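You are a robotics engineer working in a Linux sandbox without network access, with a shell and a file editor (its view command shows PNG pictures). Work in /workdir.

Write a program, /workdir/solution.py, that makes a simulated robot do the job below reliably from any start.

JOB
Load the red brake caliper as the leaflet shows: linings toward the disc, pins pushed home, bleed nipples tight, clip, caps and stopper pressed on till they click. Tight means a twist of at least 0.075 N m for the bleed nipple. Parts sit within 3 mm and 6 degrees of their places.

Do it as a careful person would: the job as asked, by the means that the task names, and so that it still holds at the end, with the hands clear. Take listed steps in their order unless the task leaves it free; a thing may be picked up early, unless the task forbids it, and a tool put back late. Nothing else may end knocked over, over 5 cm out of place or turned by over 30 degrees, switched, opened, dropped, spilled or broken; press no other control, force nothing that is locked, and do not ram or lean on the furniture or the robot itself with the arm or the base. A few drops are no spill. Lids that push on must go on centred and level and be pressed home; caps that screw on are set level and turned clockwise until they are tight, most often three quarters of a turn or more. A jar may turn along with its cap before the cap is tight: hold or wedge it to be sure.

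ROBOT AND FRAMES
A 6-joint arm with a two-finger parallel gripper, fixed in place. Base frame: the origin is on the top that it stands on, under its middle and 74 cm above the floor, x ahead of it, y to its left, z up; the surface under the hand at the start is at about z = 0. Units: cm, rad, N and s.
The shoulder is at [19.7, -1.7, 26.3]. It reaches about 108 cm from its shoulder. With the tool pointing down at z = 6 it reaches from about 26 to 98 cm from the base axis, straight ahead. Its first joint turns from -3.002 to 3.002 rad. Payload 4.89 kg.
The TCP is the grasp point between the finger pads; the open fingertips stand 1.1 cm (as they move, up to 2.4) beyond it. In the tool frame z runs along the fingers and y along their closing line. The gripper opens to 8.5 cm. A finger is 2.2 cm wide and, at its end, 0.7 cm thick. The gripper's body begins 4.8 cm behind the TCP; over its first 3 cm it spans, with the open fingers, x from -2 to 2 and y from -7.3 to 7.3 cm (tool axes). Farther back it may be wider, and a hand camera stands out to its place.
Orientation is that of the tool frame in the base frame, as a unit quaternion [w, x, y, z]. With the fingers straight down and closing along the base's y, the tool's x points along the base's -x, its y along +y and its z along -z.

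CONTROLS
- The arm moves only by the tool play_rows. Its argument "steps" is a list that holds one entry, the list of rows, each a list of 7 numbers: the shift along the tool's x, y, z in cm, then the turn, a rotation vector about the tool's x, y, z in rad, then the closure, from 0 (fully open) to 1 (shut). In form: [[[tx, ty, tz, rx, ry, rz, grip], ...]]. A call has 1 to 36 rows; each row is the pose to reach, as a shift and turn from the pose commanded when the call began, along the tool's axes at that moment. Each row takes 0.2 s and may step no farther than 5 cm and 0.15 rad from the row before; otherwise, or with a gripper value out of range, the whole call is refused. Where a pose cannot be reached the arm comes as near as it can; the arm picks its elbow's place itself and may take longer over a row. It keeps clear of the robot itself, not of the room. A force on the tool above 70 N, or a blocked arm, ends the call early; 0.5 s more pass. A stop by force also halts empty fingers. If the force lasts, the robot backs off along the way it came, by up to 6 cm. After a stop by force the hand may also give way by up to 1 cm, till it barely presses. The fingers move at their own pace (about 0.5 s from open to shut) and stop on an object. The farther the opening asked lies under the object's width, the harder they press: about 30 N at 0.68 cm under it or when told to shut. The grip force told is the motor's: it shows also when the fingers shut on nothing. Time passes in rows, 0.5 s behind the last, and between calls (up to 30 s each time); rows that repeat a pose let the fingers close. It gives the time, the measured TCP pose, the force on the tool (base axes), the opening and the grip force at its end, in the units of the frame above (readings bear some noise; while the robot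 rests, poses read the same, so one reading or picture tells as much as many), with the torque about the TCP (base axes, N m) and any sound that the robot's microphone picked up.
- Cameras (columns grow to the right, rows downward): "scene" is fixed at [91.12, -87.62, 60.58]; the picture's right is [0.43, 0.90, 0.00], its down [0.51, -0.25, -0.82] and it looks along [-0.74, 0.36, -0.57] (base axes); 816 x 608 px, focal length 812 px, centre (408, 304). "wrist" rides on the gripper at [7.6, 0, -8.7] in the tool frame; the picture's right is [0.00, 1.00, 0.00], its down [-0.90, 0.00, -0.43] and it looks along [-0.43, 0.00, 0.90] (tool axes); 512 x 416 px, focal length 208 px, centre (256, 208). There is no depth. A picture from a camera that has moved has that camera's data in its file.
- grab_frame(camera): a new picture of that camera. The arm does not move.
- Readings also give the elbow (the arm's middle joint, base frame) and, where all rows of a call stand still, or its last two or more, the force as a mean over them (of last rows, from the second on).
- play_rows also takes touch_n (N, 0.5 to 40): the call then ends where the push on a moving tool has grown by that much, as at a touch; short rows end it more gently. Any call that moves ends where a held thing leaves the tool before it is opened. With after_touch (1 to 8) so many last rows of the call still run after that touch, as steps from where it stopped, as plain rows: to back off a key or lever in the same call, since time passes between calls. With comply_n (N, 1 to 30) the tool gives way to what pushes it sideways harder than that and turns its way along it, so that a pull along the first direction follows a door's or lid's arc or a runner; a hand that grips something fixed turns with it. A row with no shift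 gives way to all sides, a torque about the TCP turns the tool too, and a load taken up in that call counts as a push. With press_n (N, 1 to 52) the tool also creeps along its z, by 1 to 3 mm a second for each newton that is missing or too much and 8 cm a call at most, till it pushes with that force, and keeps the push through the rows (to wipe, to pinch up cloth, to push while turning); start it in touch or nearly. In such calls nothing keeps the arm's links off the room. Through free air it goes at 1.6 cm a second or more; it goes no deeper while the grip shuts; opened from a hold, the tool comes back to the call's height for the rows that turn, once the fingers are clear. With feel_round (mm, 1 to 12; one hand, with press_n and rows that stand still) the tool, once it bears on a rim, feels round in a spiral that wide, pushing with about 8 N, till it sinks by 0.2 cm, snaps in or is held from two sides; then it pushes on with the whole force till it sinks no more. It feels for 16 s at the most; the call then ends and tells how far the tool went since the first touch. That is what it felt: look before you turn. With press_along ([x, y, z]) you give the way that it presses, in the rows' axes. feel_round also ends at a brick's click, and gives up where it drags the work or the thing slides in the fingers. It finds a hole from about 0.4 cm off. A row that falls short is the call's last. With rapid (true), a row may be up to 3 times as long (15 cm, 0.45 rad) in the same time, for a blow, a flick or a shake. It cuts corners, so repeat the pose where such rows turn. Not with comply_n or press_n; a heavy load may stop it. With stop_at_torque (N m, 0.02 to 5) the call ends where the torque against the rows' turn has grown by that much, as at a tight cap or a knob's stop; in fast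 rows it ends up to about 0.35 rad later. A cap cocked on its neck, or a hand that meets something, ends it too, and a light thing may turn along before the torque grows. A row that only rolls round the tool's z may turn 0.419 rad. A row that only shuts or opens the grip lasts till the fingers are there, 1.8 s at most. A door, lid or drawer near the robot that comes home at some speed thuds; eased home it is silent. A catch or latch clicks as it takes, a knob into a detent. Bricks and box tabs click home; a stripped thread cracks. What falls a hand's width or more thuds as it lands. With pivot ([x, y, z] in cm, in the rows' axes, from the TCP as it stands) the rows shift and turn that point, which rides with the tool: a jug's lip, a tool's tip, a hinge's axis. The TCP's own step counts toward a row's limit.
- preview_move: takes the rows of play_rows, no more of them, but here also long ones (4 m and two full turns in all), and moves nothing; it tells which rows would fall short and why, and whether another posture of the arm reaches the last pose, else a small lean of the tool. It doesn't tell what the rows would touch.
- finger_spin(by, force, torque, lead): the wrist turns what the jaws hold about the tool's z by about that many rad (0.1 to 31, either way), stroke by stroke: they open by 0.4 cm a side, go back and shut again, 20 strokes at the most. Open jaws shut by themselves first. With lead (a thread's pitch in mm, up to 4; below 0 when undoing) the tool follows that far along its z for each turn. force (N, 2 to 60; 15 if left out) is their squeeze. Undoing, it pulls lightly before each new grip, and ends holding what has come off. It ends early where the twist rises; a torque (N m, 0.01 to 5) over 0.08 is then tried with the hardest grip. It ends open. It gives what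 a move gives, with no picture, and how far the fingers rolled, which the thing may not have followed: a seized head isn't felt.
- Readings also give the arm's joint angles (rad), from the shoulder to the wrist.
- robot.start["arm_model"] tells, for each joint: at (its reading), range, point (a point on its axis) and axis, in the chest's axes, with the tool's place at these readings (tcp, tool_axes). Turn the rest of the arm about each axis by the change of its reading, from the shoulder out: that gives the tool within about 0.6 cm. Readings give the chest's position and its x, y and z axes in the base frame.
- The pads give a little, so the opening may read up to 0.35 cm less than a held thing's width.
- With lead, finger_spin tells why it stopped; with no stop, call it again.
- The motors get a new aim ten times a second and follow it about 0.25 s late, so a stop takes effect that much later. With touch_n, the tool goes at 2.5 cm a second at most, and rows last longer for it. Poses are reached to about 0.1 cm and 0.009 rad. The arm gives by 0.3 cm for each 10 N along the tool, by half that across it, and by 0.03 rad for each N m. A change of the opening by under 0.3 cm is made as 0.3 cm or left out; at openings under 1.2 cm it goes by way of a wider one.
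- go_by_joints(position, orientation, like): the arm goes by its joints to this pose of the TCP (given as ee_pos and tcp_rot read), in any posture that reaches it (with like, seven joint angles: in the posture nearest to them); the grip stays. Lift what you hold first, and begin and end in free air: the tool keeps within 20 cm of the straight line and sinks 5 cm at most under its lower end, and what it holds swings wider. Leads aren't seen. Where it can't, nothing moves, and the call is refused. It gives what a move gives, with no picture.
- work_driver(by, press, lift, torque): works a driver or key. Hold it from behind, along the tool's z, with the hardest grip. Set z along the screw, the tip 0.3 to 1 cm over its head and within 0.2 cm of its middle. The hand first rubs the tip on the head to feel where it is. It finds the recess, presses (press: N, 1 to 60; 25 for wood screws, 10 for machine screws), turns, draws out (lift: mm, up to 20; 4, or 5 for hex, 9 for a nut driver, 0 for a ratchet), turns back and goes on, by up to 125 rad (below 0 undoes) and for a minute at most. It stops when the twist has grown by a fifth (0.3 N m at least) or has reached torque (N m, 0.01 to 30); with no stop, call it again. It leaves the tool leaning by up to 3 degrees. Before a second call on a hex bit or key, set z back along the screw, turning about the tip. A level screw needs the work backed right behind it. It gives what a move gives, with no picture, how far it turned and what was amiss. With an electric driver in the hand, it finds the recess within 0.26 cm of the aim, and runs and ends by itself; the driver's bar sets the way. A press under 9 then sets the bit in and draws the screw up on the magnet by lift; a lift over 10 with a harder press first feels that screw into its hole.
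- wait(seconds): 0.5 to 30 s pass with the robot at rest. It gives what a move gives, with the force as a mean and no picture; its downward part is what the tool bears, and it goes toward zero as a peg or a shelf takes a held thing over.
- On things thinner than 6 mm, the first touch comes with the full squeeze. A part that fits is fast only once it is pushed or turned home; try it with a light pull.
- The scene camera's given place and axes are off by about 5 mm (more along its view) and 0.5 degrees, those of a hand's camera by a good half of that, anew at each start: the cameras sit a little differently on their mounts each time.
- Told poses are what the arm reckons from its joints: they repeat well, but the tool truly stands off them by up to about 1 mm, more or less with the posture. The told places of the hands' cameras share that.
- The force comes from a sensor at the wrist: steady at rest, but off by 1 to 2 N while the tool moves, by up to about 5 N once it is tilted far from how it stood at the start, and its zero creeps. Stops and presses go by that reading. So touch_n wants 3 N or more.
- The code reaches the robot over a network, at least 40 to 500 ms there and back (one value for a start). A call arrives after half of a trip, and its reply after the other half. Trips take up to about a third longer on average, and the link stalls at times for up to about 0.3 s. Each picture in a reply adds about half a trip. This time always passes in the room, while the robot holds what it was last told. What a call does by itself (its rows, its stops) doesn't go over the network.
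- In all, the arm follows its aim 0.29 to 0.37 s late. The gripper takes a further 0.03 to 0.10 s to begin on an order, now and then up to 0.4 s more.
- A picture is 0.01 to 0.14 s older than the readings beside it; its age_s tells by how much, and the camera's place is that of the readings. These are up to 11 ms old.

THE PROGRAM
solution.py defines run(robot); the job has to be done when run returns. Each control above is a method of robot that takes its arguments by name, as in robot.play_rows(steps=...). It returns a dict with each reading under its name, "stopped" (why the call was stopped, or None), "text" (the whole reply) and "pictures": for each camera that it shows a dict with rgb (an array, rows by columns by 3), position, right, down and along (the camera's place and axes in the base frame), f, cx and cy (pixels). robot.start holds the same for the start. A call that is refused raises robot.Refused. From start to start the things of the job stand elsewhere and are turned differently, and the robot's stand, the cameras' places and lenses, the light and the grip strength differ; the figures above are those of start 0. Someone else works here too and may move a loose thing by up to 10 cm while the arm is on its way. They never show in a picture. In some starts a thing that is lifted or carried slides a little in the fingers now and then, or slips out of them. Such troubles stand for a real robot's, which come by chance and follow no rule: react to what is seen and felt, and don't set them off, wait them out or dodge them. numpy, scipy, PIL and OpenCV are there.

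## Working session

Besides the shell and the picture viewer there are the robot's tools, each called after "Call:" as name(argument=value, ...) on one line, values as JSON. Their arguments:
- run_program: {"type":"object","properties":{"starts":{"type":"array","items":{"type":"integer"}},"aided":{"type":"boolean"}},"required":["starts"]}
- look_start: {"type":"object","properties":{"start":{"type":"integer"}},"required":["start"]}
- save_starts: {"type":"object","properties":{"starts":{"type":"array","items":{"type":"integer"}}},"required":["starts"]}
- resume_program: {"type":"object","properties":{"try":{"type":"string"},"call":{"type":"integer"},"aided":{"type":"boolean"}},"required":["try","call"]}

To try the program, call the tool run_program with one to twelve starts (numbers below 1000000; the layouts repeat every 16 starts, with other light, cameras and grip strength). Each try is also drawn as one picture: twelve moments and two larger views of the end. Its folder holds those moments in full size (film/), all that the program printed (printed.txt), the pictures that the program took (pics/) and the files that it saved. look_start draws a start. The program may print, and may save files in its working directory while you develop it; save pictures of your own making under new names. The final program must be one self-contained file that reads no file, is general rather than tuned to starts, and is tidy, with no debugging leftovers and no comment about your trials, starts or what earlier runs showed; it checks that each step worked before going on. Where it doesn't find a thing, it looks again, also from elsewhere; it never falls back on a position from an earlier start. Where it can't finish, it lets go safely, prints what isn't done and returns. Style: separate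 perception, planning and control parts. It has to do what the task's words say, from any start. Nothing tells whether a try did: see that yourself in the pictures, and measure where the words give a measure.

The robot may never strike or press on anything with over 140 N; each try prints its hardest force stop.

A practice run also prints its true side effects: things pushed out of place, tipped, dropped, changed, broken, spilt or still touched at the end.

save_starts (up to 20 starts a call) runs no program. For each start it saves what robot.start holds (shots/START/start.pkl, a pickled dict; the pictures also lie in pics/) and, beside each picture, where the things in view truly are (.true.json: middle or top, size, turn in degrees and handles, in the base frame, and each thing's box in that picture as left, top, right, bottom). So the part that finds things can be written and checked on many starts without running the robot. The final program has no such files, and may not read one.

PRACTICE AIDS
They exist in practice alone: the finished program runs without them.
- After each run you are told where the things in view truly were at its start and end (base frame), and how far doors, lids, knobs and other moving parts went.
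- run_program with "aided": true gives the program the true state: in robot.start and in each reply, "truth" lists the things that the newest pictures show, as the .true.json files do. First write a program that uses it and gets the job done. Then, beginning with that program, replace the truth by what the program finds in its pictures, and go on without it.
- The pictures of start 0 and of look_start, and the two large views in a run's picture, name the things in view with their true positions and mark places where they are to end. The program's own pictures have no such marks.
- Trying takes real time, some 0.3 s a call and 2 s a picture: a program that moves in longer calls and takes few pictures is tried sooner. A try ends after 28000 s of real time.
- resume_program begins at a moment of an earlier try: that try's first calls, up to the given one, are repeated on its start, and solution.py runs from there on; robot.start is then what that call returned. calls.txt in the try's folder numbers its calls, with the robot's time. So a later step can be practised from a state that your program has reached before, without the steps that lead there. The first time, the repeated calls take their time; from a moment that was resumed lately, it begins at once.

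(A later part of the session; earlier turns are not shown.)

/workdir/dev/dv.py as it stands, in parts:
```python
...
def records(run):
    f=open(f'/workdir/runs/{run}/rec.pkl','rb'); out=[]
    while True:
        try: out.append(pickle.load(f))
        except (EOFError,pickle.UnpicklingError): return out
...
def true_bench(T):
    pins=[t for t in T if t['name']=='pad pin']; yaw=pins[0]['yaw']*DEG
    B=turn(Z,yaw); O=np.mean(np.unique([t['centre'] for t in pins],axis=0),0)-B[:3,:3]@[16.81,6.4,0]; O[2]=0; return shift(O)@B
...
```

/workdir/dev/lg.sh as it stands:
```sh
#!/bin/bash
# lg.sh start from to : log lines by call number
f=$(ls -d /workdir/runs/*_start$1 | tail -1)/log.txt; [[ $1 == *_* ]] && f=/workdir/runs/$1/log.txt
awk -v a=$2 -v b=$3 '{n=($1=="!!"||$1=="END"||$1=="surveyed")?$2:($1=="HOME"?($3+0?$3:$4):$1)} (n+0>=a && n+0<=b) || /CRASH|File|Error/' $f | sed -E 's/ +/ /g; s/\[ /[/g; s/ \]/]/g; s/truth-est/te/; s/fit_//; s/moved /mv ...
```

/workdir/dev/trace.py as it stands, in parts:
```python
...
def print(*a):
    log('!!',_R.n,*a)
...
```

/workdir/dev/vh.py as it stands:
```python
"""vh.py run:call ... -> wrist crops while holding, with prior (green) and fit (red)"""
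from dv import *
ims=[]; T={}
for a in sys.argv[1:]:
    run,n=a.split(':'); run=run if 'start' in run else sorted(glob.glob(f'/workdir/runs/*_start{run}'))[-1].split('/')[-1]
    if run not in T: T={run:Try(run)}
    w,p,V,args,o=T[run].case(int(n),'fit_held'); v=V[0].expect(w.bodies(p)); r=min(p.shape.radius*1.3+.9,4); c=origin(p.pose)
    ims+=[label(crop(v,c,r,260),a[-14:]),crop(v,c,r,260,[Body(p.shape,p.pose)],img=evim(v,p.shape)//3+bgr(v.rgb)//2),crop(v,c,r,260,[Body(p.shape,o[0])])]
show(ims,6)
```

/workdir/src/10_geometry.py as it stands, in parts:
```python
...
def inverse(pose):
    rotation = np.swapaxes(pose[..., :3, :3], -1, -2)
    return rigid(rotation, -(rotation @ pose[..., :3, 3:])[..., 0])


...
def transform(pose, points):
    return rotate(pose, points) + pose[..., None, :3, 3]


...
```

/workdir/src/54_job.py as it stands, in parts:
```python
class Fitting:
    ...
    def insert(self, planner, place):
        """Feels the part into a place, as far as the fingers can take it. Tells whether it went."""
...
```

View /workdir/tmp/v.png

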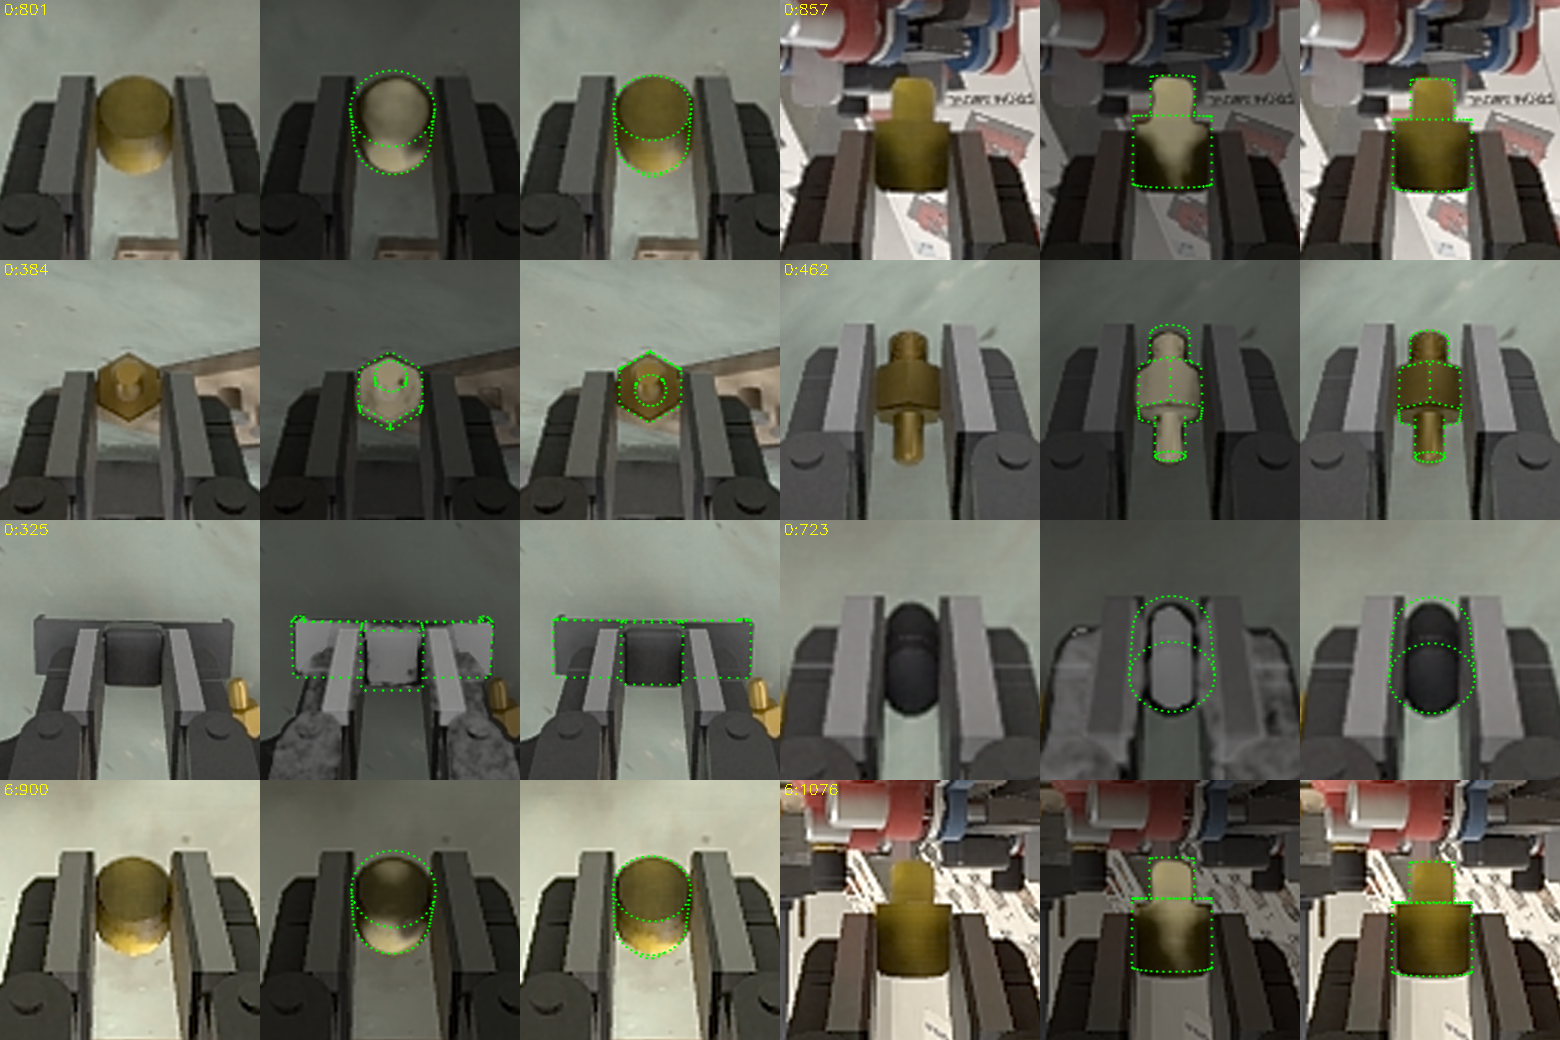

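```bash
cd /workdir; dev/lg.sh 2 348 380 140; echo ...; dev/lg.sh 2 518 780 140 | awk '!/blocked/ || ++b%6==1'
```

```text
 353 lying bleed nipple [24.31 13.2 0.82] z [-0.8 -0.6 0.02] r=0.6 mv0.11 3deg te [-0. 0.1 -0.12] t90
 353 grasp [23.19 12.35 2.79] tilt 44 w1.6 o2.3 stages
 357 in_place bleed nipple [24.28 13.23 0.82] z [-0.8 -0.6 0.02] r=0.51 mv0.04 0deg te [0.03 0.07 -0.12] t90
!! 360 bleed nipple: the fingers missed it
 369 lying bleed nipple [24.78 13.73 0.75] z [-0.8 -0.6 0.04] r=0.61 mv0.87 2deg te [0.03 -0.03 -0.05] t90
 369 grasp [23.9 13.06 2.87] tilt 27 w1.6 o3.0 stages
 373 in_place bleed nipple [24.8 13.72 0.74] z [-0.8 -0.6 0.05] r=0.43 mv0.02 1deg te [0.01 -0.02 -0.04] t90
!! 376 bleed nipple: the fingers missed it
...
 523 lying bleed nipple [5.49 14.26 0.77] z [-0.81 0.59 0.06] r=0.61 mv0.08 2deg te [0.02 -0.06 -0.07] t90
 523 grasp [4.62 14.9 2.91] tilt 27 w1.6 o3.0 stages
 526 in_place bleed nipple [5.49 14.24 0.76] z [-0.81 0.59 0.06] r=0.57 mv0.02 0deg te [0.02 -0.04 -0.06] t90
!! 529 bleed nipple: the fingers missed it
 538 lying bleed nipple [5.92 14.04 0.76] z [-0.83 0.55 0.02] r=0.63 mv0.89 4deg te [-0.01 -0.04 -0.06] t90
 538 grasp [5.95 14.02 2.76] tilt 1 w1.6 o3.0 stages
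 541 in_place bleed nipple [5.94 14. 0.73] z [-0.83 0.55 0.02] r=0.47 mv0.05 0deg te [-0.03 -0. -0.03] t90
 546 held bleed nipple [5.46 14.37 2.52] z [-0.83 0.55 -0.01] r=0.4 mv0.96 2deg te [0.45 -0.37 0.68] t90
 546 place [5. -15. 0.81] gap None tilt 2 w1.60
 548 held bleed nipple [5.05 -14.98 3.49] z [-1. 0.01 -0.] r=0.33 mv0.00 0deg te [0.66 -0.02 0.71] t89
 559 lying bleed nipple [5.63 -14.41 0.74] z [-1. 0.02 0.02] r=0.59 mv0.90 2deg te [-0.02 0.01 -0.04] t90
 559 grasp [4.29 -14.38 2.37] tilt 59 w1.6 o3.0 
 562 in_place bleed nipple [5.6 -14.4 0.72] z [-1. 0.02 0.01] r=0.48 mv0.04 0deg te [0.01 0. -0.02] t90
 567 held bleed nipple [5.95 -14.42 2.2] z [-1. 0.03 -0.04] r=0.22 mv1.08 3deg te [-0.34 0.02 1.] t90
 567 place [5.5 -3.7 8.15] gap 0.35 tilt 33 w1.60
 569 held bleed nipple [5.48 -3.68 10.73] z [0. 0. 1.] r=0.03 mv0.01 0deg te [0.43 -0.82 0.27] t2
 574 blocked 0.24 before [6.82 -6. 9.95] F[0.8 1. 0.7] w1.60
 582 lying bleed nipple [7.24 -7.16 7.84] z [0.34 -0.16 -0.93] r=-0.19 mv3.95 170deg te [0.77 -3.34 -7.14] t90
 582 in_place bleed nipple [5.42 -3.69 8.47] z [-0.03 -0. 1.] r=-0.42 mv0.10 2deg te [0.09 7.39 -0.67] t0
 590 candidates bleed nipple [8. -10.5 0.8] 0.28
 596 lying bleed nipple [8.01 -10.58 0.73] z [-0.82 0.58 0.02] r=0.64 mv0.08 7deg te [0. 0.08 -0.03] t90
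 596 grasp [8.33 -10.8 2.71] tilt 1 w1.6 o3.0 stages
 599 in_place bleed nipple [8.04 -10.56 0.71] z [-0.82 0.58 0.02] r=0.45 mv0.04 0deg te [-0.03 0.06 -0.01] t90
 604 held bleed nipple [7.91 -10.5 3.04] z [-0.81 0.58 -0.1] r=0.3 mv0.24 7deg te [0.1 -0.1 0.16] t90
 604 place [5. -15. 0.81] gap None tilt 7 w1.60
 606 held bleed nipple [4.94 -14.99 3.53] z [-1. 0. 0.] r=0.27 mv0.01 0deg te [0.17 -0.01 0.17] t84
 618 lying bleed nipple [5.05 -14.95 0.73] z [-1. 0.02 0.01] r=0.61 mv0.13 2deg te [-0.04 -0.05 -0.03] t90
 618 grasp [3.69 -14.93 2.36] tilt 59 w1.6 o3.0 
 621 in_place bleed nipple [5.01 -14.95 0.72] z [-1. 0.01 0.01] r=0.49 mv0.04 0deg te [0. -0.05 -0.02] t90
 626 held bleed nipple [5.3 -14.99 2.4] z [-1. 0.02 -0.02] r=0.21 mv0.86 2deg te [-0.29 -0.01 0.8] t90
 626 place [5.5 -3.7 8.15] gap 0.35 tilt 32 w1.60
 628 held bleed nipple [5.5 -3.71 10.76] z [-0. -0. 1.] r=0.07 mv0.02 0deg te [0.41 -0.69 0.24] t1
 646 lying bleed nipple [4.96 -1.84 7.22] z [-0.5 0.74 -0.45] r=0.45 mv2.18 126deg te [-0.05 0.04 -0.12] t117
 646 in_place bleed nipple [5.37 -3.72 8.11] z [-0.01 -0. 1.] r=-0.37 mv0.37 1deg te [-0.46 1.92 -1.01] t117
 646 grasp [6.09 -2.56 10.03] tilt 18 w0.9 o2.3 stages
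 649 in_place bleed nipple [4.94 -1.81 7.24] z [-0.5 0.74 -0.45] r=0.38 mv0.04 1deg te [-0.03 0.01 -0.14] t117
 654 held bleed nipple [4.97 -1.84 9.71] z [-0.51 0.74 -0.44] r=0.29 mv0.01 0deg te [-0.06 0.04 -0.11] t116
 654 place [5. -15. 0.81] gap None tilt 15 w0.80
 656 held bleed nipple [4.19 -15.01 2.95] z [-1. 0. -0.06] r=0.28 mv1.00 3deg te [0.82 0.01 0.45] t90
 656 place [5. -15. 0.81] gap None tilt 18 w0.80
 658 held bleed nipple [4.98 -14.98 3.57] z [-1. 0. 0.] r=0.24 mv0.02 0deg te [0.83 -0.02 0.33] t87
 670 lying bleed nipple [5.76 -14.97 0.72] z [-1. 0.02 0.03] r=0.62 mv0.80 3deg te [0.05 -0.03 -0.02] t90
 670 grasp [4.43 -14.94 2.37] tilt 58 w1.6 o3.0 
 673 in_place bleed nipple [5.74 -14.99 0.72] z [-1. 0.01 0.02] r=0.49 mv0.03 0deg te [0.07 -0.01 -0.02] t90
 678 held bleed nipple [5.77 -14.96 3.22] z [-1. 0.02 0.02] r=0.21 mv0.02 0deg te [0.04 0.06 -0.02] t90
 678 place [5.5 -3.7 8.42] gap 0.62 tilt 30 w1.60
 680 held bleed nipple [4.92 -3.1 10.56] z [0.04 -0.05 1.] r=0.06 mv0.82 3deg te [0.49 -0.5 0.24] t2
 680 place [5.5 -3.7 8.15] gap 0.35 tilt 27 w1.60
 682 held bleed nipple [5.49 -3.72 10.75] z [0. -0. 1.] r=0.15 mv0.01 0deg te [0.32 -0.58 0.25] t5
 700 lying bleed nipple [4.88 -3.34 8.56] z [0.47 -0.05 -0.88] r=-0.32 mv0.70 152deg te [0.63 7.04 -0.76] t0
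 700 in_place bleed nipple [5.45 -3.68 8.56] z [-0.03 0. 1.] r=-0.41 mv0.14 2deg te [0.06 7.38 -0.76] t0
 708 candidates bleed nipple [8.5 -11.5 0.8] 0.28
 714 lying bleed nipple [8.41 -11.5 0.77] z [-0.34 0.94 0.02] r=0.65 mv0.07 8deg te [0.1 -0. -0.07] t90
 714 grasp [8.43 -11.53 2.77] tilt 1 w1.6 o3.0 stages
 717 in_place bleed nipple [8.47 -11.54 0.72] z [-0.34 0.94 0.02] r=0.44 mv0.08 0deg te [0.04 0.04 -0.02] t90
 722 held bleed nipple [8.22 -10.92 2.37] z [-0.34 0.94 -0.02] r=0.4 mv1.08 2deg te [0.19 -0.58 0.83] t90
 722 place [5. -15. 0.81] gap None tilt 2 w1.60
 724 held bleed nipple [5.03 -14.96 3.5] z [-1. 0. -0.] r=0.36 mv0.01 0deg te [0.68 -0.04 0.8] t89
 735 lying bleed nipple [5.74 -15.29 0.76] z [-1. 0.01 0.01] r=0.63 mv0.77 1deg te [-0.03 -0.01 -0.06] t90
 735 grasp [4.37 -15.28 2.37] tilt 59 w1.6 o3.0 
 738 in_place bleed nipple [5.69 -15.3 0.74] z [-1. 0.01 0.] r=0.48 mv0.05 0deg te [0.02 -0. -0.04] t90
 743 held bleed nipple [5.95 -15.32 2.41] z [-1. 0.01 -0.02] r=0.31 mv0.86 2deg te [-0.24 0.02 0.79] t90
 743 place [5.5 -3.7 8.15] gap 0.35 tilt 32 w1.60
 745 held bleed nipple [5.53 -3.74 10.75] z [0. -0. 1.] r=0.05 mv0.03 0deg te [0.38 -0.66 0.25] t1
 758 lying bleed nipple [5.88 -4.35 8.73] z [-0.03 0.01 1.] r=0.6 mv0.76 3deg te [0.03 -0.05 -0.03] t0
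 758 in_place bleed nipple [5.43 -3.72 8.73] z [-0.01 -0.01 1.] r=-0.11 mv0.30 1deg te [0.48 -0.68 -0.03] t0
 758 grasp [5.83 -4.34 10.42] tilt 2 w1.6 o3.0 
 761 in_place bleed nipple [5.84 -4.36 8.7] z [-0.04 0. 1.] r=0.28 mv0.05 0deg te [0.07 -0.04 0.] t0
 766 held bleed nipple [5.86 -4.37 11.23] z [-0.04 0.01 1.] r=0.27 mv0.04 0deg te [0.05 -0.03 -0.03] t1
 766 place [5.5 -3.7 8.15] gap 0.35 tilt 0 w1.60
 768 held bleed nipple [5.53 -3.7 10.71] z [-0. 0. 1.] r=0.3 mv0.01 0deg te [-0.02 0. -0.01] t2
 775 carry_out raised could not fit the bleed nipple
!! 775 Stopped: could not fit the bleed nipple
END 776 t=1570 cpu 177
```

```bash
cd /workdir; dev/lg.sh 3 132 400 140 | awk '!/blocked/ || ++b%6==1' | head -40; echo; dev/lg.sh 4 124 340 140 | awk '!/blocked/ || ++b%6==1'
```

```text
 138 lying shim [-18.55 5.74 4.73] z [0.96 0.02 -0.26] r=0.2 mv0.14 179deg te [0.06 -0.04 -0.13] t0
 138 grasp [-15.21 5.79 5.38] tilt 45 w0.2 o1.6 stages
 141 in_place shim [-18.55 5.72 4.73] z [0.96 0. -0.26] r=0.42 mv0.03 1deg te [0.06 -0.02 -0.13] t0
 146 HOLD te [0.1 -0.11 -0.1] t1
 146 place [-0. -2.27 6.8] gap 1 tilt 60 w0.21
 148 HOLD te [0.19 -0.11 0.05] t105
 155 blocked 2.23 before [-1.55 -2.27 12.06] F[-0.7 1.7 2.] w0.21
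 185 blocked 2.22 before [-1.64 -2.15 12.05] F[-0.6 2. 1.7] w0.21
 215 blocked 2.26 before [-1.56 -2.4 12.08] F[3.4 1. 1.7] w0.21
 245 blocked 2.28 before [-1.35 -1.97 12.11] F[-4.2 1.7 1.] w0.21
 275 blocked 2.21 before [-1.72 -2.45 12.03] F[3.4 1.1 0.4] w0.21
 297 place None w0.21
!! 297 shim: found no place for it
 305 lying shim [0.36 -2.42 9.77] z [-0.83 -0.25 -0.5] r=-0.04 mv3.06 157deg te [-0.65 0.42 1.83] t113
 305 in_place shim [0.11 -2.32 11.96] z [0. 0.02 1.] r=0.14 mv0.89 1deg te [-0.4 0.32 -0.36] t113
 310 poke raised it is not in its seat
!! 310 shim: it is not in its seat
 328 candidates shim [0.5 1.7 8.7] 0.61
 334 lying shim [0.45 1.69 8.71] z [-0.9 -0.43 -0.02] r=0.53 mv0.05 180deg te [0.06 0.01 -0.11] t92
 334 in_place shim [0.01 -2.38 6.32] z [0. 0. 1.] r=0.03 mv4.71 108deg te [0.5 4.08 2.28] t92
 334 grasp None 
!! 334 shim: found no way to take it
 340 lying shim [0.45 1.69 8.7] z [-0.9 -0.43 -0.02] r=0.53 mv0.01 0deg te [0.06 0.01 -0.1] t92
 340 in_place shim [0. -2.37 6.43] z [0. 0.01 1.] r=0.02 mv4.68 135deg te [0.51 4.07 2.17] t92
 340 grasp None 
!! 340 shim: found no way to take it
 346 lying shim [0.45 1.68 8.71] z [-0.9 -0.43 -0.02] r=0.52 mv0.02 0deg te [0.06 0.02 -0.11] t92
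 346 in_place shim [0.02 -2.39 6.34] z [-0. 0. 1.] r=0.03 mv4.73 135deg te [0.49 4.09 2.26] t92
 346 grasp None 
!! 346 shim: found no way to take it
 352 lying shim [0.45 1.68 8.7] z [-0.9 -0.43 -0.02] r=0.52 mv0.01 0deg te [0.06 0.02 -0.1] t92
 352 in_place shim [0.03 -2.4 6.39] z [-0.01 0.02 1.] r=0.03 mv4.71 134deg te [0.48 4.1 2.21] t92
 352 grasp None 
!! 352 shim: found no way to take it
 358 lying shim [0.45 1.68 8.71] z [-0.9 -0.43 -0.03] r=0.52 mv0.00 0deg te [0.06 0.02 -0.11] t92
 358 in_place shim [0.03 -2.36 6.37] z [0. 0.01 1.] r=0.04 mv4.69 135deg te [0.48 4.06 2.23] t92
 358 grasp None 
!! 358 shim: found no way to take it
 364 lying shim [0.44 1.69 8.7] z [-0.9 -0.43 -0.03] r=0.52 mv0.01 0deg te [0.07 0.01 -0.1] t92
 364 in_place shim [0.04 -2.36 6.35] z [0.01 0.01 1.] r=0.04 mv4.70 135deg te [0.47 4.06 2.25] t92

 130 lying shim [-19.28 5.72 5.43] z [0.99 0. 0.17] r=0.4 mv1.13 80deg te [0.79 -0.02 -0.83] t0
 130 grasp [-15.55 5.72 7.02] tilt 35 w0.2 o1.3 
 135 in_place shim [-19.26 5.71 5.43] z [0.99 -0. 0.17] r=0.26 mv0.02 0deg te [0.77 -0.01 -0.83] t0
 140 HOLD te [0.88 -0.02 -2.81] t0
 140 place [0. -2.27 5.9] gap 0.1 tilt 45 w0.21
 143 HOLD te [-2.89 -0.01 0.39] t81
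 150 blocked 4.25 before [1. -2.24 14.1] F[0.5 0.6 1.3] w0.21
 180 blocked 4.26 before [0.89 -2.19 14.11] F[0.2 0. 1.7] w0.21
 210 blocked 4.20 before [0.95 -2.56 14.05] F[0.1 -0.2 1.1] w0.21
 240 blocked 4.12 before [1.16 -1.99 13.97] F[-0.5 -0.3 1.4] w0.21
 270 blocked 4.09 before [0.77 -2.56 13.94] F[0.2 -0.1 2.1] w0.21
 292 place [-18.5 5.7 4.6] gap None tilt 45 w0.21
 294 HOLD te [-2.95 -0.08 0.51] t83
 306 lying shim [-21.01 5.66 4.75] z [1. 0.01 -0.] r=0.26 mv2.50 180deg te [0.02 0.04 -0.05] t90
 306 grasp [-16.62 5.7 6.45] tilt 30 w0.2 o1.6 
 309 in_place shim [-21.02 5.66 4.75] z [1. 0.01 -0.] r=0.24 mv0.00 0deg te [0.03 0.04 -0.05] t90
 314 HOLD te [0.03 -0.06 0.02] t90
 314 place [0. -2.27 5.9] gap 0.1 tilt 60 w0.21
 317 HOLD te [0.01 -0.03 0.02] t0
 334 press [-0.06 -2.26 11.95] clicks 0
 335 poke [0. -2.27 12.02] True gap 0.00
HOME shim 335 t=627 gap 0.00
```

```bash
cd /workdir; dev/lg.sh 7 100 520 140 | awk '!/blocked/ || ++b%9==1' | head -48; echo; dev/lg.sh 1 617 790 140 | awk '!/blocked/ || ++b%6==1'
```

```text
 103 blocked 0.53 before [0.04 1.36 9.55] F[0.1 -0.5 0.9] w0.00
 106 press [0.02 1.48 9.56] clicks 0
 107 poke [0. 1.38 9.62] True gap 0.00
HOME pad 108 t=244 gap 0.00
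 115 lying shim [-17.9 5.74 5.09] z [-1. -0. -0.] r=0.23 mv0.78 180deg te [-0.61 -0.01 -0.49] t0
 115 grasp None stages
!! 115 shim: found no way to take it
 121 lying shim [-18.54 5.77 4.54] z [1. 0. -0.] r=0.12 mv0.84 180deg te [0.03 -0.04 0.06] t0
 121 grasp [-14.39 5.76 5.8] tilt 30 w0.2 o1.3 
 124 in_place shim [-18.55 5.7 4.54] z [1. 0. -0.] r=0.41 mv0.06 0deg te [0.04 0.03 0.06] t0
 129 HOLD te [-0.01 -0.05 0.] t1
 129 place [0. -2.27 5.9] gap 0.1 tilt 60 w0.20
 131 HOLD te [0.09 -0. -0.09] t90
 150 press [-0.02 -2.26 12.12] clicks 0
 151 poke [0. -2.27 12.02] True gap 0.10
HOME shim 151 t=337 gap 0.10
 158 lying shim [-18.46 9.89 4.71] z [0.02 0.01 1.] r=0.39 mv0.11 1deg te [0.02 0.01 -0.11] t0
 158 grasp [-18.36 9.93 9.69] tilt 1 w0.2 o1.3 
 162 in_place shim [-18.45 9.89 4.71] z [0.02 0. 1.] r=0.21 mv0.01 0deg te [0.01 0.01 -0.11] t0
 167 HOLD te [0.02 0.02 -0.1] t0
 167 place [-0. 2.27 5.9] gap 0.1 tilt 0 w0.20
!! 168 shim: it slipped out of the fingers
 176 lying shim [-17.56 10. 5.99] z [-0.94 -0. 0.35] r=0.24 mv8.31 71deg te [-0.59 -0.1 -1.39] t0
 176 grasp [-20.94 10.01 8.29] tilt 10 w0.2 o1.3 
!! 177 shim: the arm did not get to its place
 184 lying shim [-18.17 9.9 4.65] z [-0. -0. 1.] r=0.43 mv1.48 178deg te [0.02 0. -0.05] t0
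 184 grasp [-18.18 9.89 9.63] tilt 0 w0.2 o1.3 
 188 in_place shim [-18.16 9.92 4.65] z [0. -0. 1.] r=0.25 mv0.02 0deg te [0.01 -0.02 -0.05] t0
 193 HOLD te [0.05 0.02 -0.11] t1
 193 place [-0. 2.27 5.9] gap 0.1 tilt 0 w0.20
 196 HOLD te [0.18 -0.02 0.01] t1
 213 press [0.02 2.35 11.95] clicks 0
 214 poke [0. 2.27 12.02] True gap 0.00
HOME shim 215 t=474 gap 0.00
 222 lying pin [15.01 6.45 2.38] z [0.01 -1. -0.02] r=0.51 mv0.10 2deg te [0.06 -0.08 -0.08] t90
 222 grasp [15.04 2.16 4.3] tilt 1 w1.2 o2.6 
 225 in_place pin [14.97 6.44 2.37] z [0.01 -1. -0.02] r=0.42 mv0.04 0deg te [0.11 -0.07 -0.07] t90
 231 held pin [15.04 6.43 4.84] z [0.01 -1. -0.01] r=0.17 mv0.04 0deg te [0.1 0.01 -0.04] t90
 231 place [-2.4 -0.8 7.7] gap 0.4 tilt 0 w1.19
 234 held pin [-2.42 -8.71 9.2] z [-0. -1. -0.] r=0.41 mv0.02 0deg te [0.1 -0.06 -0.1] t89
 269 blocked 5.90 before [-2.53 -10.94 9.66] F[2.4 2.9 -1.4] w1.16
 314 blocked 5.86 before [-2.63 -10.9 9.72] F[0.9 1. -1.6] w1.19
 359 blocked 5.81 before [-2.58 -10.85 9.33] F[0.4 1.3 -1.4] w1.19
 381 place [-2. -15. 0.6] gap None tilt 0 w1.19
 384 held pin [-1.41 -14.32 2.46] z [-0.7 -0.71 0.01] r=0.2 mv1.17 0deg te [-0.56 -0.75 0.74] t87
 384 place [-2. -15. 0.6] gap None tilt 0 w1.16
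 387 held pin [-1.98 -14.95 3.28] z [-0.7 -0.71 -0.] r=0.18 mv0.04 0deg te [-0.62 -0.75 0.72] t87
 398 lying pin [-2.87 -15.48 0.65] z [-0.69 -0.72 0.] r=0.36 mv1.02 1deg te [0.27 -0.21 -0.15] t88

 622 lying cap [30.51 4.57 0.76] z [0. -0.01 1.] r=0.71 mv0.05 2deg te [-0. -0.07 0.04] t0
 622 grasp [30.52 4.55 2.76] tilt 1 w1.4 o2.8 
 625 in_place cap [30.49 4.57 0.74] z [0.01 -0.02 1.] r=0.5 mv0.04 0deg te [0.02 -0.07 0.06] t0
 630 held cap [30.37 5.13 2.54] z [0.02 -0.07 1.] r=0.05 mv0.97 3deg te [0.24 -0.63 0.86] t1
 630 place [5.5 3.7 9.1] gap 0 tilt 3 w0.97
 632 held cap [5.47 3.67 12.01] z [0. 0. 1.] r=-0.08 mv0.00 0deg te [0.44 -0.37 0.89] t4
 637 blocked 0.21 before [5.75 3.53 12.05] F[0.2 0.4 0.2] w0.97
 651 press [5.48 3.65 10.88] clicks 1
 660 lying cap [5.67 3.5 9.56] z [0.34 -0.32 0.88] r=0.6 mv1.52 37deg te [0.04 0. 0.04] t29
 660 in_place cap [5.53 3.69 9.23] z [0. -0.01 1.] r=0.19 mv1.13 1deg te [0.18 -0.19 0.37] t29
 660 grasp [6.5 2.72 11.67] tilt 28 w1.4 o2.8 
 663 in_place cap [5.69 3.51 9.52] z [0.35 -0.33 0.88] r=0.33 mv0.04 0deg te [0.02 -0.01 0.08] t29
 668 held cap [5.66 3.53 12.06] z [0.34 -0.32 0.88] r=-0.32 mv0.01 0deg te [0.15 -0.03 0.04] t29
 668 place [5.5 3.7 9.4] gap 0.3 tilt 0 w1.41
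 670 held cap [5.16 4. 11.29] z [0.02 -0.02 1.] r=0.17 mv0.88 2deg te [0.45 -0.4 0.71] t1
 670 place [5.5 3.7 9.1] gap 0 tilt 2 w1.41
 672 held cap [5.48 3.7 12.06] z [-0. -0. 1.] r=0.14 mv0.00 0deg te [0.43 -0.3 0.74] t1
 693 heard snap
 694 press [5.43 3.7 10.72] clicks 2
 703 lying cap [5.48 3.72 9.1] z [0. 0. 1.] r=0.69 mv1.65 1deg te [0.03 -0.02 0.] t0
 703 in_place cap [5.48 3.72 9.1] z [0. 0. 1.] r=0.69 mv1.65 1deg te [0.03 -0.02 0.] t0
HOME cap 703 t=1502 gap -0.00
 709 lying cap [-11.54 -6.47 0.96] z [0.01 -0.01 -1.] r=0.35 mv0.06 3deg te [-0.05 0.07 -0.16] t180
 709 grasp [-10.84 -7.81 2.7] tilt 59 w1.4 o2.8 stages
 712 in_place cap [-11.55 -6.44 0.96] z [0.01 -0. -1.] r=0.3 mv0.03 1deg te [-0.04 0.04 -0.16] t180
 717 held cap [-11.77 -5.95 2.64] z [-0. 0.01 -1.] r=-0.04 mv1.02 2deg te [0.28 -0.35 1.06] t174
 717 place [5. -15. 1.2] gap None tilt 32 w0.97
 719 held cap [4.96 -14.98 3.92] z [-1. -0. 0.] r=-0.35 mv0.03 0deg te [1.15 -0.02 0.48] t96
 731 lying cap [6.25 -14.37 0.78] z [-0.99 -0.03 0.1] r=0.63 mv1.47 6deg te [-0.04 -0.03 -0.08] t87
 731 grasp [4.94 -14.41 2.82] tilt 24 w1.4 o2.8 
 735 in_place cap [6.28 -14.36 0.78] z [-0.99 -0.04 0.11] r=0.38 mv0.04 1deg te [-0.07 -0.04 -0.08] t87
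 740 held cap [7.12 -14.32 3.14] z [-0.91 -0.03 0.42] r=-0.16 mv0.91 19deg te [-0.91 -0.08 0.06] t87
 740 place [5.5 -3.7 9.1] gap 0 tilt 41 w1.01
 742 held cap [6.03 -4.29 11.32] z [-0.12 0.13 0.98] r=0.32 mv1.08 10deg te [-0.32 0.39 1.58] t22
 742 place [5.5 -3.7 9.1] gap 0 tilt 31 w1.01
 744 held cap [5.48 -3.61 11.11] z [-0. 0.01 1.] r=0.37 mv0.96 0deg te [-0.07 0.11 2.59] t32
 744 place [5.5 -3.7 9.1] gap 0 tilt 31 w1.01
 746 held cap [5.52 -3.69 12.02] z [-0. -0. 1.] r=0.39 mv0.02 0deg te [-0.01 0.09 2.68] t33
 757 lying cap [5.48 -3.63 7.92] z [0.92 0.38 0.04] r=-0.4 mv1.18 101deg te [-1.47 3.73 -1.12] t77
 757 in_place cap [5.49 -3.75 8.99] z [0. -0.01 1.] r=-0.41 mv0.12 1deg te [-1.48 3.85 -2.19] t77
 765 candidates cap [3.9 0.1 6.9] 0.14
 771 lying cap [3.97 0.11 6.95] z [0.67 -0.7 0.26] r=0.39 mv0.07 2deg te [0.04 -0.01 -0.15] t77
 771 grasp None 
!! 771 cap: found no way to take it
 777 lying cap [3.96 0.09 6.94] z [0.66 -0.71 0.25] r=0.4 mv0.03 1deg te [0.05 0.01 -0.14] t77
 777 grasp None 
!! 777 cap: found no way to take it
 783 lying cap [3.93 0.13 6.87] z [0.65 -0.71 0.25] r=0.38 mv0.09 0deg te [0.08 -0.03 -0.07] t77
 783 grasp None 
!! 783 cap: found no way to take it
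 789 lying cap [3.94 0.12 6.89] z [0.65 -0.71 0.26] r=0.39 mv0.03 1deg te [0.07 -0.02 -0.09] t77
 789 grasp None 
!! 789 cap: found no way to take it
```

```bash
cd /workdir; dev/lg.sh 7 234 262 140; dev/lg.sh 7 399 900 140 | awk '!/blocked/ || ++b%14==1' | head -30; grep -i "pad shim\|pad pin\|caliper pad" runs/020_start7/printed.txt | head; ls runs/020_start7; python3 - <<'E'
import sys; sys.path.insert(0,'/workdir/dev')
from dv import *
R=records('020_start7'); B=inverse(true_bench(R[0][2]['truth']))
for i in (231,234,260,400):
    o=next(o for n,k,o in R[i::-1] if not isinstance(o,str) and o.get('truth'))
    print(i,[(t['name'][-4:],transform(B,np.array([t['centre']]))[0].round(2).tolist(),t.get('tilt',0),t['yaw'],t['size']) for t in o['truth'] if t['name'] in('caliper pad','pad shim')])
E
```

```text
 234 held pin [-2.42 -8.71 9.2] z [-0. -1. -0.] r=0.41 mv0.02 0deg te [0.1 -0.06 -0.1] t89
 239 blocked 5.95 before [-2.42 -10.99 9.66] F[1.5 0.4 -1.1] w1.16
 244 blocked 5.93 before [-2.4 -10.97 9.77] F[1.8 0.4 -1.5] w1.16
 249 blocked 5.93 before [-2.34 -10.97 9.67] F[4.2 0.3 -0.5] w1.19
 254 blocked 5.94 before [-2.32 -10.97 9.59] F[4.2 0.1 -0.8] w1.19
 259 blocked 5.92 before [-2.41 -10.96 9.57] F[1.6 0.5 -1.2] w1.16
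 401 in_place pin [-2.92 -15.44 0.65] z [-0.7 -0.72 -0.] r=0.18 mv0.07 1deg te [0.32 -0.26 -0.15] t88
 407 held pin [-2.23 -14.83 2.26] z [-0.69 -0.72 -0.] r=0.16 mv1.27 0deg te [-0.51 -0.73 0.74] t88
 407 place [-2.4 -0.8 7.7] gap 0.4 tilt 0 w1.16
 410 held pin [-2.42 -9.47 10.06] z [-0. -1. -0.] r=0.37 mv1.18 0deg te [0.17 -0.21 -0.16] t88
 410 place [-2.4 -0.8 7.7] gap 0.4 tilt 0 w1.16
 413 held pin [-2.4 -8.65 9.22] z [-0. -1. -0.] r=0.32 mv0.02 0deg te [0.16 -0.18 -0.22] t88
 418 blocked 7.20 before [-2.39 -12.39 9.64] F[0.7 0.7 -0.6] w1.16
 488 blocked 5.68 before [-2.61 -10.87 9.55] F[0.5 2.7 -2.2] w1.19
 558 blocked 5.60 before [-2.59 -10.79 9.98] F[1.9 3.2 -1.2] w1.16
 560 place [-2. -15. 0.6] gap None tilt 0 w1.16
 563 held pin [-1.97 -15. 3.38] z [0.71 -0.71 -0.01] r=0.17 mv0.07 1deg te [0.36 -0.28 -0.18] t88
 575 lying pin [-1.6 -15.14 0.67] z [0.71 -0.7 0.] r=0.34 mv0.46 1deg te [-0.08 -0.06 -0.17] t88
 575 grasp [1.42 -18.12 2.68] tilt 0 w1.2 o2.6 
 578 in_place pin [-1.65 -15.2 0.66] z [0.71 -0.7 -0.] r=0.15 mv0.07 0deg te [-0.03 -0. -0.16] t88
 584 held pin [-1.64 -15.08 3.22] z [0.71 -0.7 0.] r=0.19 mv0.03 0deg te [0.1 0.02 -0.32] t88
 584 place [-2.4 -0.8 7.7] gap 0.4 tilt 0 w1.16
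 587 held pin [-2.42 -8.62 9.14] z [-0. -1. 0.01] r=0.39 mv0.06 1deg te [0.1 -0. -0.24] t86
 657 blocked 5.91 before [-2.55 -11. 9.23] F[0.3 1.4 -1.6] w1.16
 727 blocked 5.83 before [-2.71 -10.92 9.53] F[0.4 3.3 -2.1] w1.19
 734 place [-2. -15. 0.6] gap None tilt 1 w1.16
 737 held pin [-1.98 -15.01 3.41] z [0.71 0.7 -0.04] r=0.25 mv0.44 2deg te [0.16 0.09 -0.31] t90
 737 place [-2. -15. 1.1] gap None tilt 1 w1.16
 740 held pin [-2.02 -14.99 3.6] z [0.71 0.71 -0.01] r=0.22 mv0.03 0deg te [0.2 0.07 -0.4] t88
 752 lying pin [-2.02 -14.87 0.55] z [0.71 0.71 0.03] r=0.35 mv0.49 3deg te [0.2 -0.05 -0.05] t88
 752 grasp [0.93 -11.92 2.69] tilt 2 w1.2 o2.6 
 755 in_place pin [-2.06 -14.83 0.55] z [0.71 0.71 0.03] r=0.19 mv0.05 0deg te [0.24 -0.09 -0.05] t88
 761 held pin [-2.02 -14.92 3.71] z [0.7 0.7 -0.11] r=0.23 mv0.63 9deg te [0.13 -0.07 -0.71] t88
 761 place [-2.4 -0.8 7.7] gap 0.4 tilt 8 w1.19
 764 held pin [-2.41 -8.89 8.76] z [0. -0.98 0.17] r=0.28 mv0.45 10deg te [0.09 0.13 -0.26] t81
 764 place [-2.4 -0.8 7.7] gap 0.4 tilt 2 w1.16
calls.txt
film
film.png
fits.pkl
log.txt
pics
printed.txt
rec.pkl
solution.py
231 [(' pad', [0.02, -1.34, 5.2], 2, -45.0, [7.8, 1.5, 6.5]), ('shim', [0.02, -2.33, 5.9], 90, 43.0, [7.8, 0.2, 7.6]), (' pad', [0.16, 1.34, 5.2], 1, 135.0, [7.8, 1.5, 6.5]), ('shim', [0.09, 2.26, 5.8], 0, -45.0, [7.8, 0.2, 7.6])]
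234 [(' pad', [0.02, -1.34, 5.2], 2, -45.0, [7.8, 1.5, 6.5]), ('shim', [0.02, -2.33, 5.9], 90, 43.0, [7.8, 0.2, 7.6]), (' pad', [0.16, 1.34, 5.2], 1, 135.0, [7.8, 1.5, 6.5]), ('shim', [0.09, 2.26, 5.8], 0, -45.0, [7.8, 0.2, 7.6])]
260 [(' pad', [-0.05, -1.41, 5.2], 2, -45.0, [7.8, 1.5, 6.5]), ('shim', [-0.05, -2.26, 5.9], 90, -135.0, [7.8, 0.2, 7.6]), (' pad', [0.16, 1.34, 5.2], 1, 135.0, [7.8, 1.5, 6.5]), ('shim', [0.09, 2.26, 5.8], 0, -45.0, [7.8, 0.2, 7.6])]
400 [(' pad', [-0.05, -1.41, 5.2], 2, -45.0, [7.8, 1.5, 6.5]), ('shim', [-0.05, -2.26, 5.9], 90, -135.0, [7.8, 0.2, 7.6]), (' pad', [0.16, 1.34, 5.2], 1, 135.0, [7.8, 1.5, 6.5]), ('shim', [0.09, 2.26, 5.8], 0, -45.0, [7.8, 0.2, 7.6])]
```

```bash
cd /workdir; dev/lg.sh 8 692 1000 140 | head -30; cat runs/020_start8/printed.txt | tail -5 | cut -c1-400;  dev/lg.sh 4 36 86 140 | grep -v blocked
```

```text
 697 lying stopper [8.73 2.87 1.53] z [-0.46 -0.89 0.01] r=0.63 mv0.07 6deg te [0.08 0.03 -0.03] t90
 697 grasp [9.79 2.34 3.26] tilt 15 w2.3 o3.7 stages
 700 in_place stopper [8.77 2.87 1.52] z [-0.46 -0.89 0.01] r=0.67 mv0.04 0deg te [0.04 0.03 -0.02] t90
 705 held stopper [8.72 2.85 4.06] z [-0.46 -0.89 0.01] r=0.36 mv0.00 0deg te [0.09 -0.05 -0.06] t88
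 705 place [-6. -15. 0.85] gap None tilt 0 w2.40
 707 held stopper [-5.75 -14.71 2.99] z [-0.71 0.7 0.] r=0.55 mv0.66 0deg te [-0.24 -0.29 0.41] t88
 707 place [-6. -15. 0.85] gap None tilt 0 w2.40
 709 held stopper [-6.06 -15.02 3.53] z [-0.71 0.7 0.01] r=0.52 mv0.02 0deg te [-0.23 -0.28 0.47] t88
 720 lying stopper [-6.9 -15.85 0.9] z [-0.7 0.71 -0.02] r=0.68 mv1.22 2deg te [0.01 -0.05 0.] t90
 720 grasp [-8.26 -14.47 2.76] tilt 31 w1.7 o3.1 
 725 in_place stopper [-6.89 -15.85 0.9] z [-0.7 0.71 -0.02] r=0.53 mv0.01 0deg te [0. -0.05 0.] t90
 730 held stopper [-6.26 -16.48 3.13] z [-0.69 0.71 -0.11] r=0.05 mv0.95 5deg te [-0.63 0.58 0.17] t90
 730 place [-5.5 -3.7 7.65] gap 0.15 tilt 65 w1.68
 733 held stopper [-5.2 -4.82 9.81] z [-0.09 0.35 0.93] r=0.36 mv1.30 21deg te [-0.29 1.32 1.49] t6
 733 place [-5.5 -3.7 7.65] gap 0.15 tilt 44 w1.68
 735 held stopper [-5.39 -3.9 9.22] z [-0.05 0.04 1.] r=0.55 mv1.14 3deg te [-0.6 0.7 3.08] t15
 735 place [-5.5 -3.7 7.65] gap 0.15 tilt 41 w1.68
 737 held stopper [-5.46 -3.7 10.35] z [0. -0. 1.] r=0.6 mv0.02 0deg te [-0.53 0.5 3.15] t18
 748 lying stopper [-5.54 -3.82 8.5] z [-0.09 -0.13 -0.99] r=-0.35 mv0.89 173deg te [-5.35 -29.88 -7.6] t90
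 748 in_place stopper [-5.5 -3.69 7.36] z [-0. 0.01 1.] r=-0.46 mv0.26 1deg te [-5.39 -30.01 -6.46] t90
 756 candidates stopper
 772 candidates stopper
 800 candidates stopper
 800 carry_out raised could not fit the stopper
!! 800 Stopped: could not fit the stopper
END 801 t=1574 cpu 177
 37 lying pad [-18.5 -4.16 4.15] z [0. -0.03 1.] r=0.58 mv0.12 2deg te [0.01 0.06 -0.15] t2
 37 grasp [-18.5 -4.25 7.35] tilt 2 w1.5 o2.9 
 40 in_place pad [-18.53 -4.15 4.12] z [-0. -0.03 1.] r=0.63 mv0.04 0deg te [0.04 0.05 -0.12] t2
 46 held pad [-18.49 -4.18 6.57] z [0. -0.03 1.] r=0.5 mv0.06 0deg te [0.1 -0.02 -0.07] t2
 46 place [0. -1.38 5.65] gap 0.4 tilt 0 w1.52
!! 47 pad: it slipped out of the fingers
 55 lying pad [-18.34 -2.3 4.62] z [-0. 0.74 0.67] r=0.55 mv8.56 50deg te [0.05 0. -0.12] t46
 55 grasp [-18.34 -1.55 6.33] tilt 18 w7.8 o8.5 
 57 in_place pad [-18.35 -2.28 4.61] z [0. 0.77 0.64] r=0.64 mv0.03 2deg te [0.06 -0.02 -0.11] t46
 63 held pad [-18.39 -2.25 7.1] z [0. 0.75 0.66] r=0.51 mv0.04 1deg te [0.1 -0.05 -0.1] t46
 63 place [0. -1.38 6.35] gap 1.1 tilt 31 w7.80
 67 held pad [0.06 -1.52 11.42] z [-0. 0.03 1.] r=0.33 mv0.07 2deg te [0.05 0.02 -0.02] t2
 83 press [-0.06 -1.34 9.57] clicks 0
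 84 poke [0. -1.38 9.62] True gap 0.00
HOME pad 85 t=193 gap 0.00
```

```bash
cd /workdir; cat src/32_edges.py | sed -n 45,105p
```

```text
    steps *= 6 / np.sqrt(profiles.mean((1, 2)) + 10)[:, None]
    before, here, after = steps[:, :-2], steps[:, 1:-1], steps[:, 2:]
    places = offsets[2:-2] + 0.25 * (before - after) / np.minimum(before + after - 2 * here, -1e-6)
    merit = ((here >= before) & (here > after)) * here / (here + 8)
    best = np.arange(len(points)), np.argmax(merit * np.exp(-(offsets[2:-2] / reach) ** 2), 1)
    weights = merit[best] ** 2 * np.minimum(length(spans), 4) / 4
    inward = dot(across, pixels - view.centre) / view.focal
    slopes = rotate(view.camera, np.c_[across, -inward]) * (view.focal / depths)[:, None]
    return points, slopes, np.clip(places[best], -reach, reach), weights


def leverage(points, slopes, pivot):
    """How the misses change with a shift and with a turn about the pivot."""
    return np.c_[slopes, np.cross(points - pivot, slopes)]


def robust_step(rows, misses, weights, stiffness, pull, spread):
    """The least-squares step that discounts stray matches and heeds a prior."""
    step = np.zeros(rows.shape[1])
    for scale in np.geomspace(spread, 0.5, 5):
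        trust = weights / (1 + ((misses - rows @ step) / scale) ** 2) ** 2
        step = np.linalg.solve((rows.T * trust) @ rows + stiffness,
                               (rows.T * trust) @ misses + stiffness @ pull)
    return step, trust.sum() / max(weights.sum(), 1e-6)


def calibrate(views, bench, clutter):
    """Fits the bench and the camera's seat on the hand to several pictures at once."""
    stiffness = np.diag(np.r_[5, 5, 0.05, 0.001, 0.001, 0.5, [0.3] * 3, [0.006] * 3] ** -2.0)
    mount = inverse(views[0].told) @ views[0].camera
    for reach in (9, 6, 4, 3, 2, 2):
        blocks = []
        for view in views:
            if reach in (9, 3):
                view.expect([bench] + clutter)
            points, slopes, misses, weights = trace(view, bench, reach)
            seat = leverage(points, slopes, origin(view.camera)).reshape(-1, 3) @ view.camera[:3, :3]
            rows = np.c_[leverage(points, slopes, origin(bench.pose)), -seat.reshape(-1, 6)]
            blocks.append((rows, misses, weights))
        pull = np.r_[0, 0, -bench.pose[2, 3], np.cross(bench.pose[:3, 2], Z), -untwist(mount)]
        step, agreement = robust_step(*map(np.concatenate, zip(*blocks)), stiffness, pull, reach)
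        bench.pose, mount = nudge(bench.pose, step[:6]), mount @ twist(step[6:])
        for view in views:
            view.camera = view.told @ mount
    return mount, agreement


def polish(body, rounds, spread):
    """Draws a body onto the edges in pictures; `spread` is the covariance of its pose.

    Each round gives the pictures and how many pixels away an edge is sought.
    """
    before, stiffness = body.pose, np.linalg.inv(spread)
    for views, reach in rounds:
        points, slopes, misses, weights = map(
            np.concatenate, zip(*[trace(view, body, reach) for view in views]))
        pull = np.r_[origin(before) - origin(body.pose), untwist(before @ inverse(body.pose))[3:]]
        body.pose = nudge(body.pose, robust_step(leverage(points, slopes, origin(body.pose)),
                                                 misses, weights, stiffness, pull, reach)[0])
```

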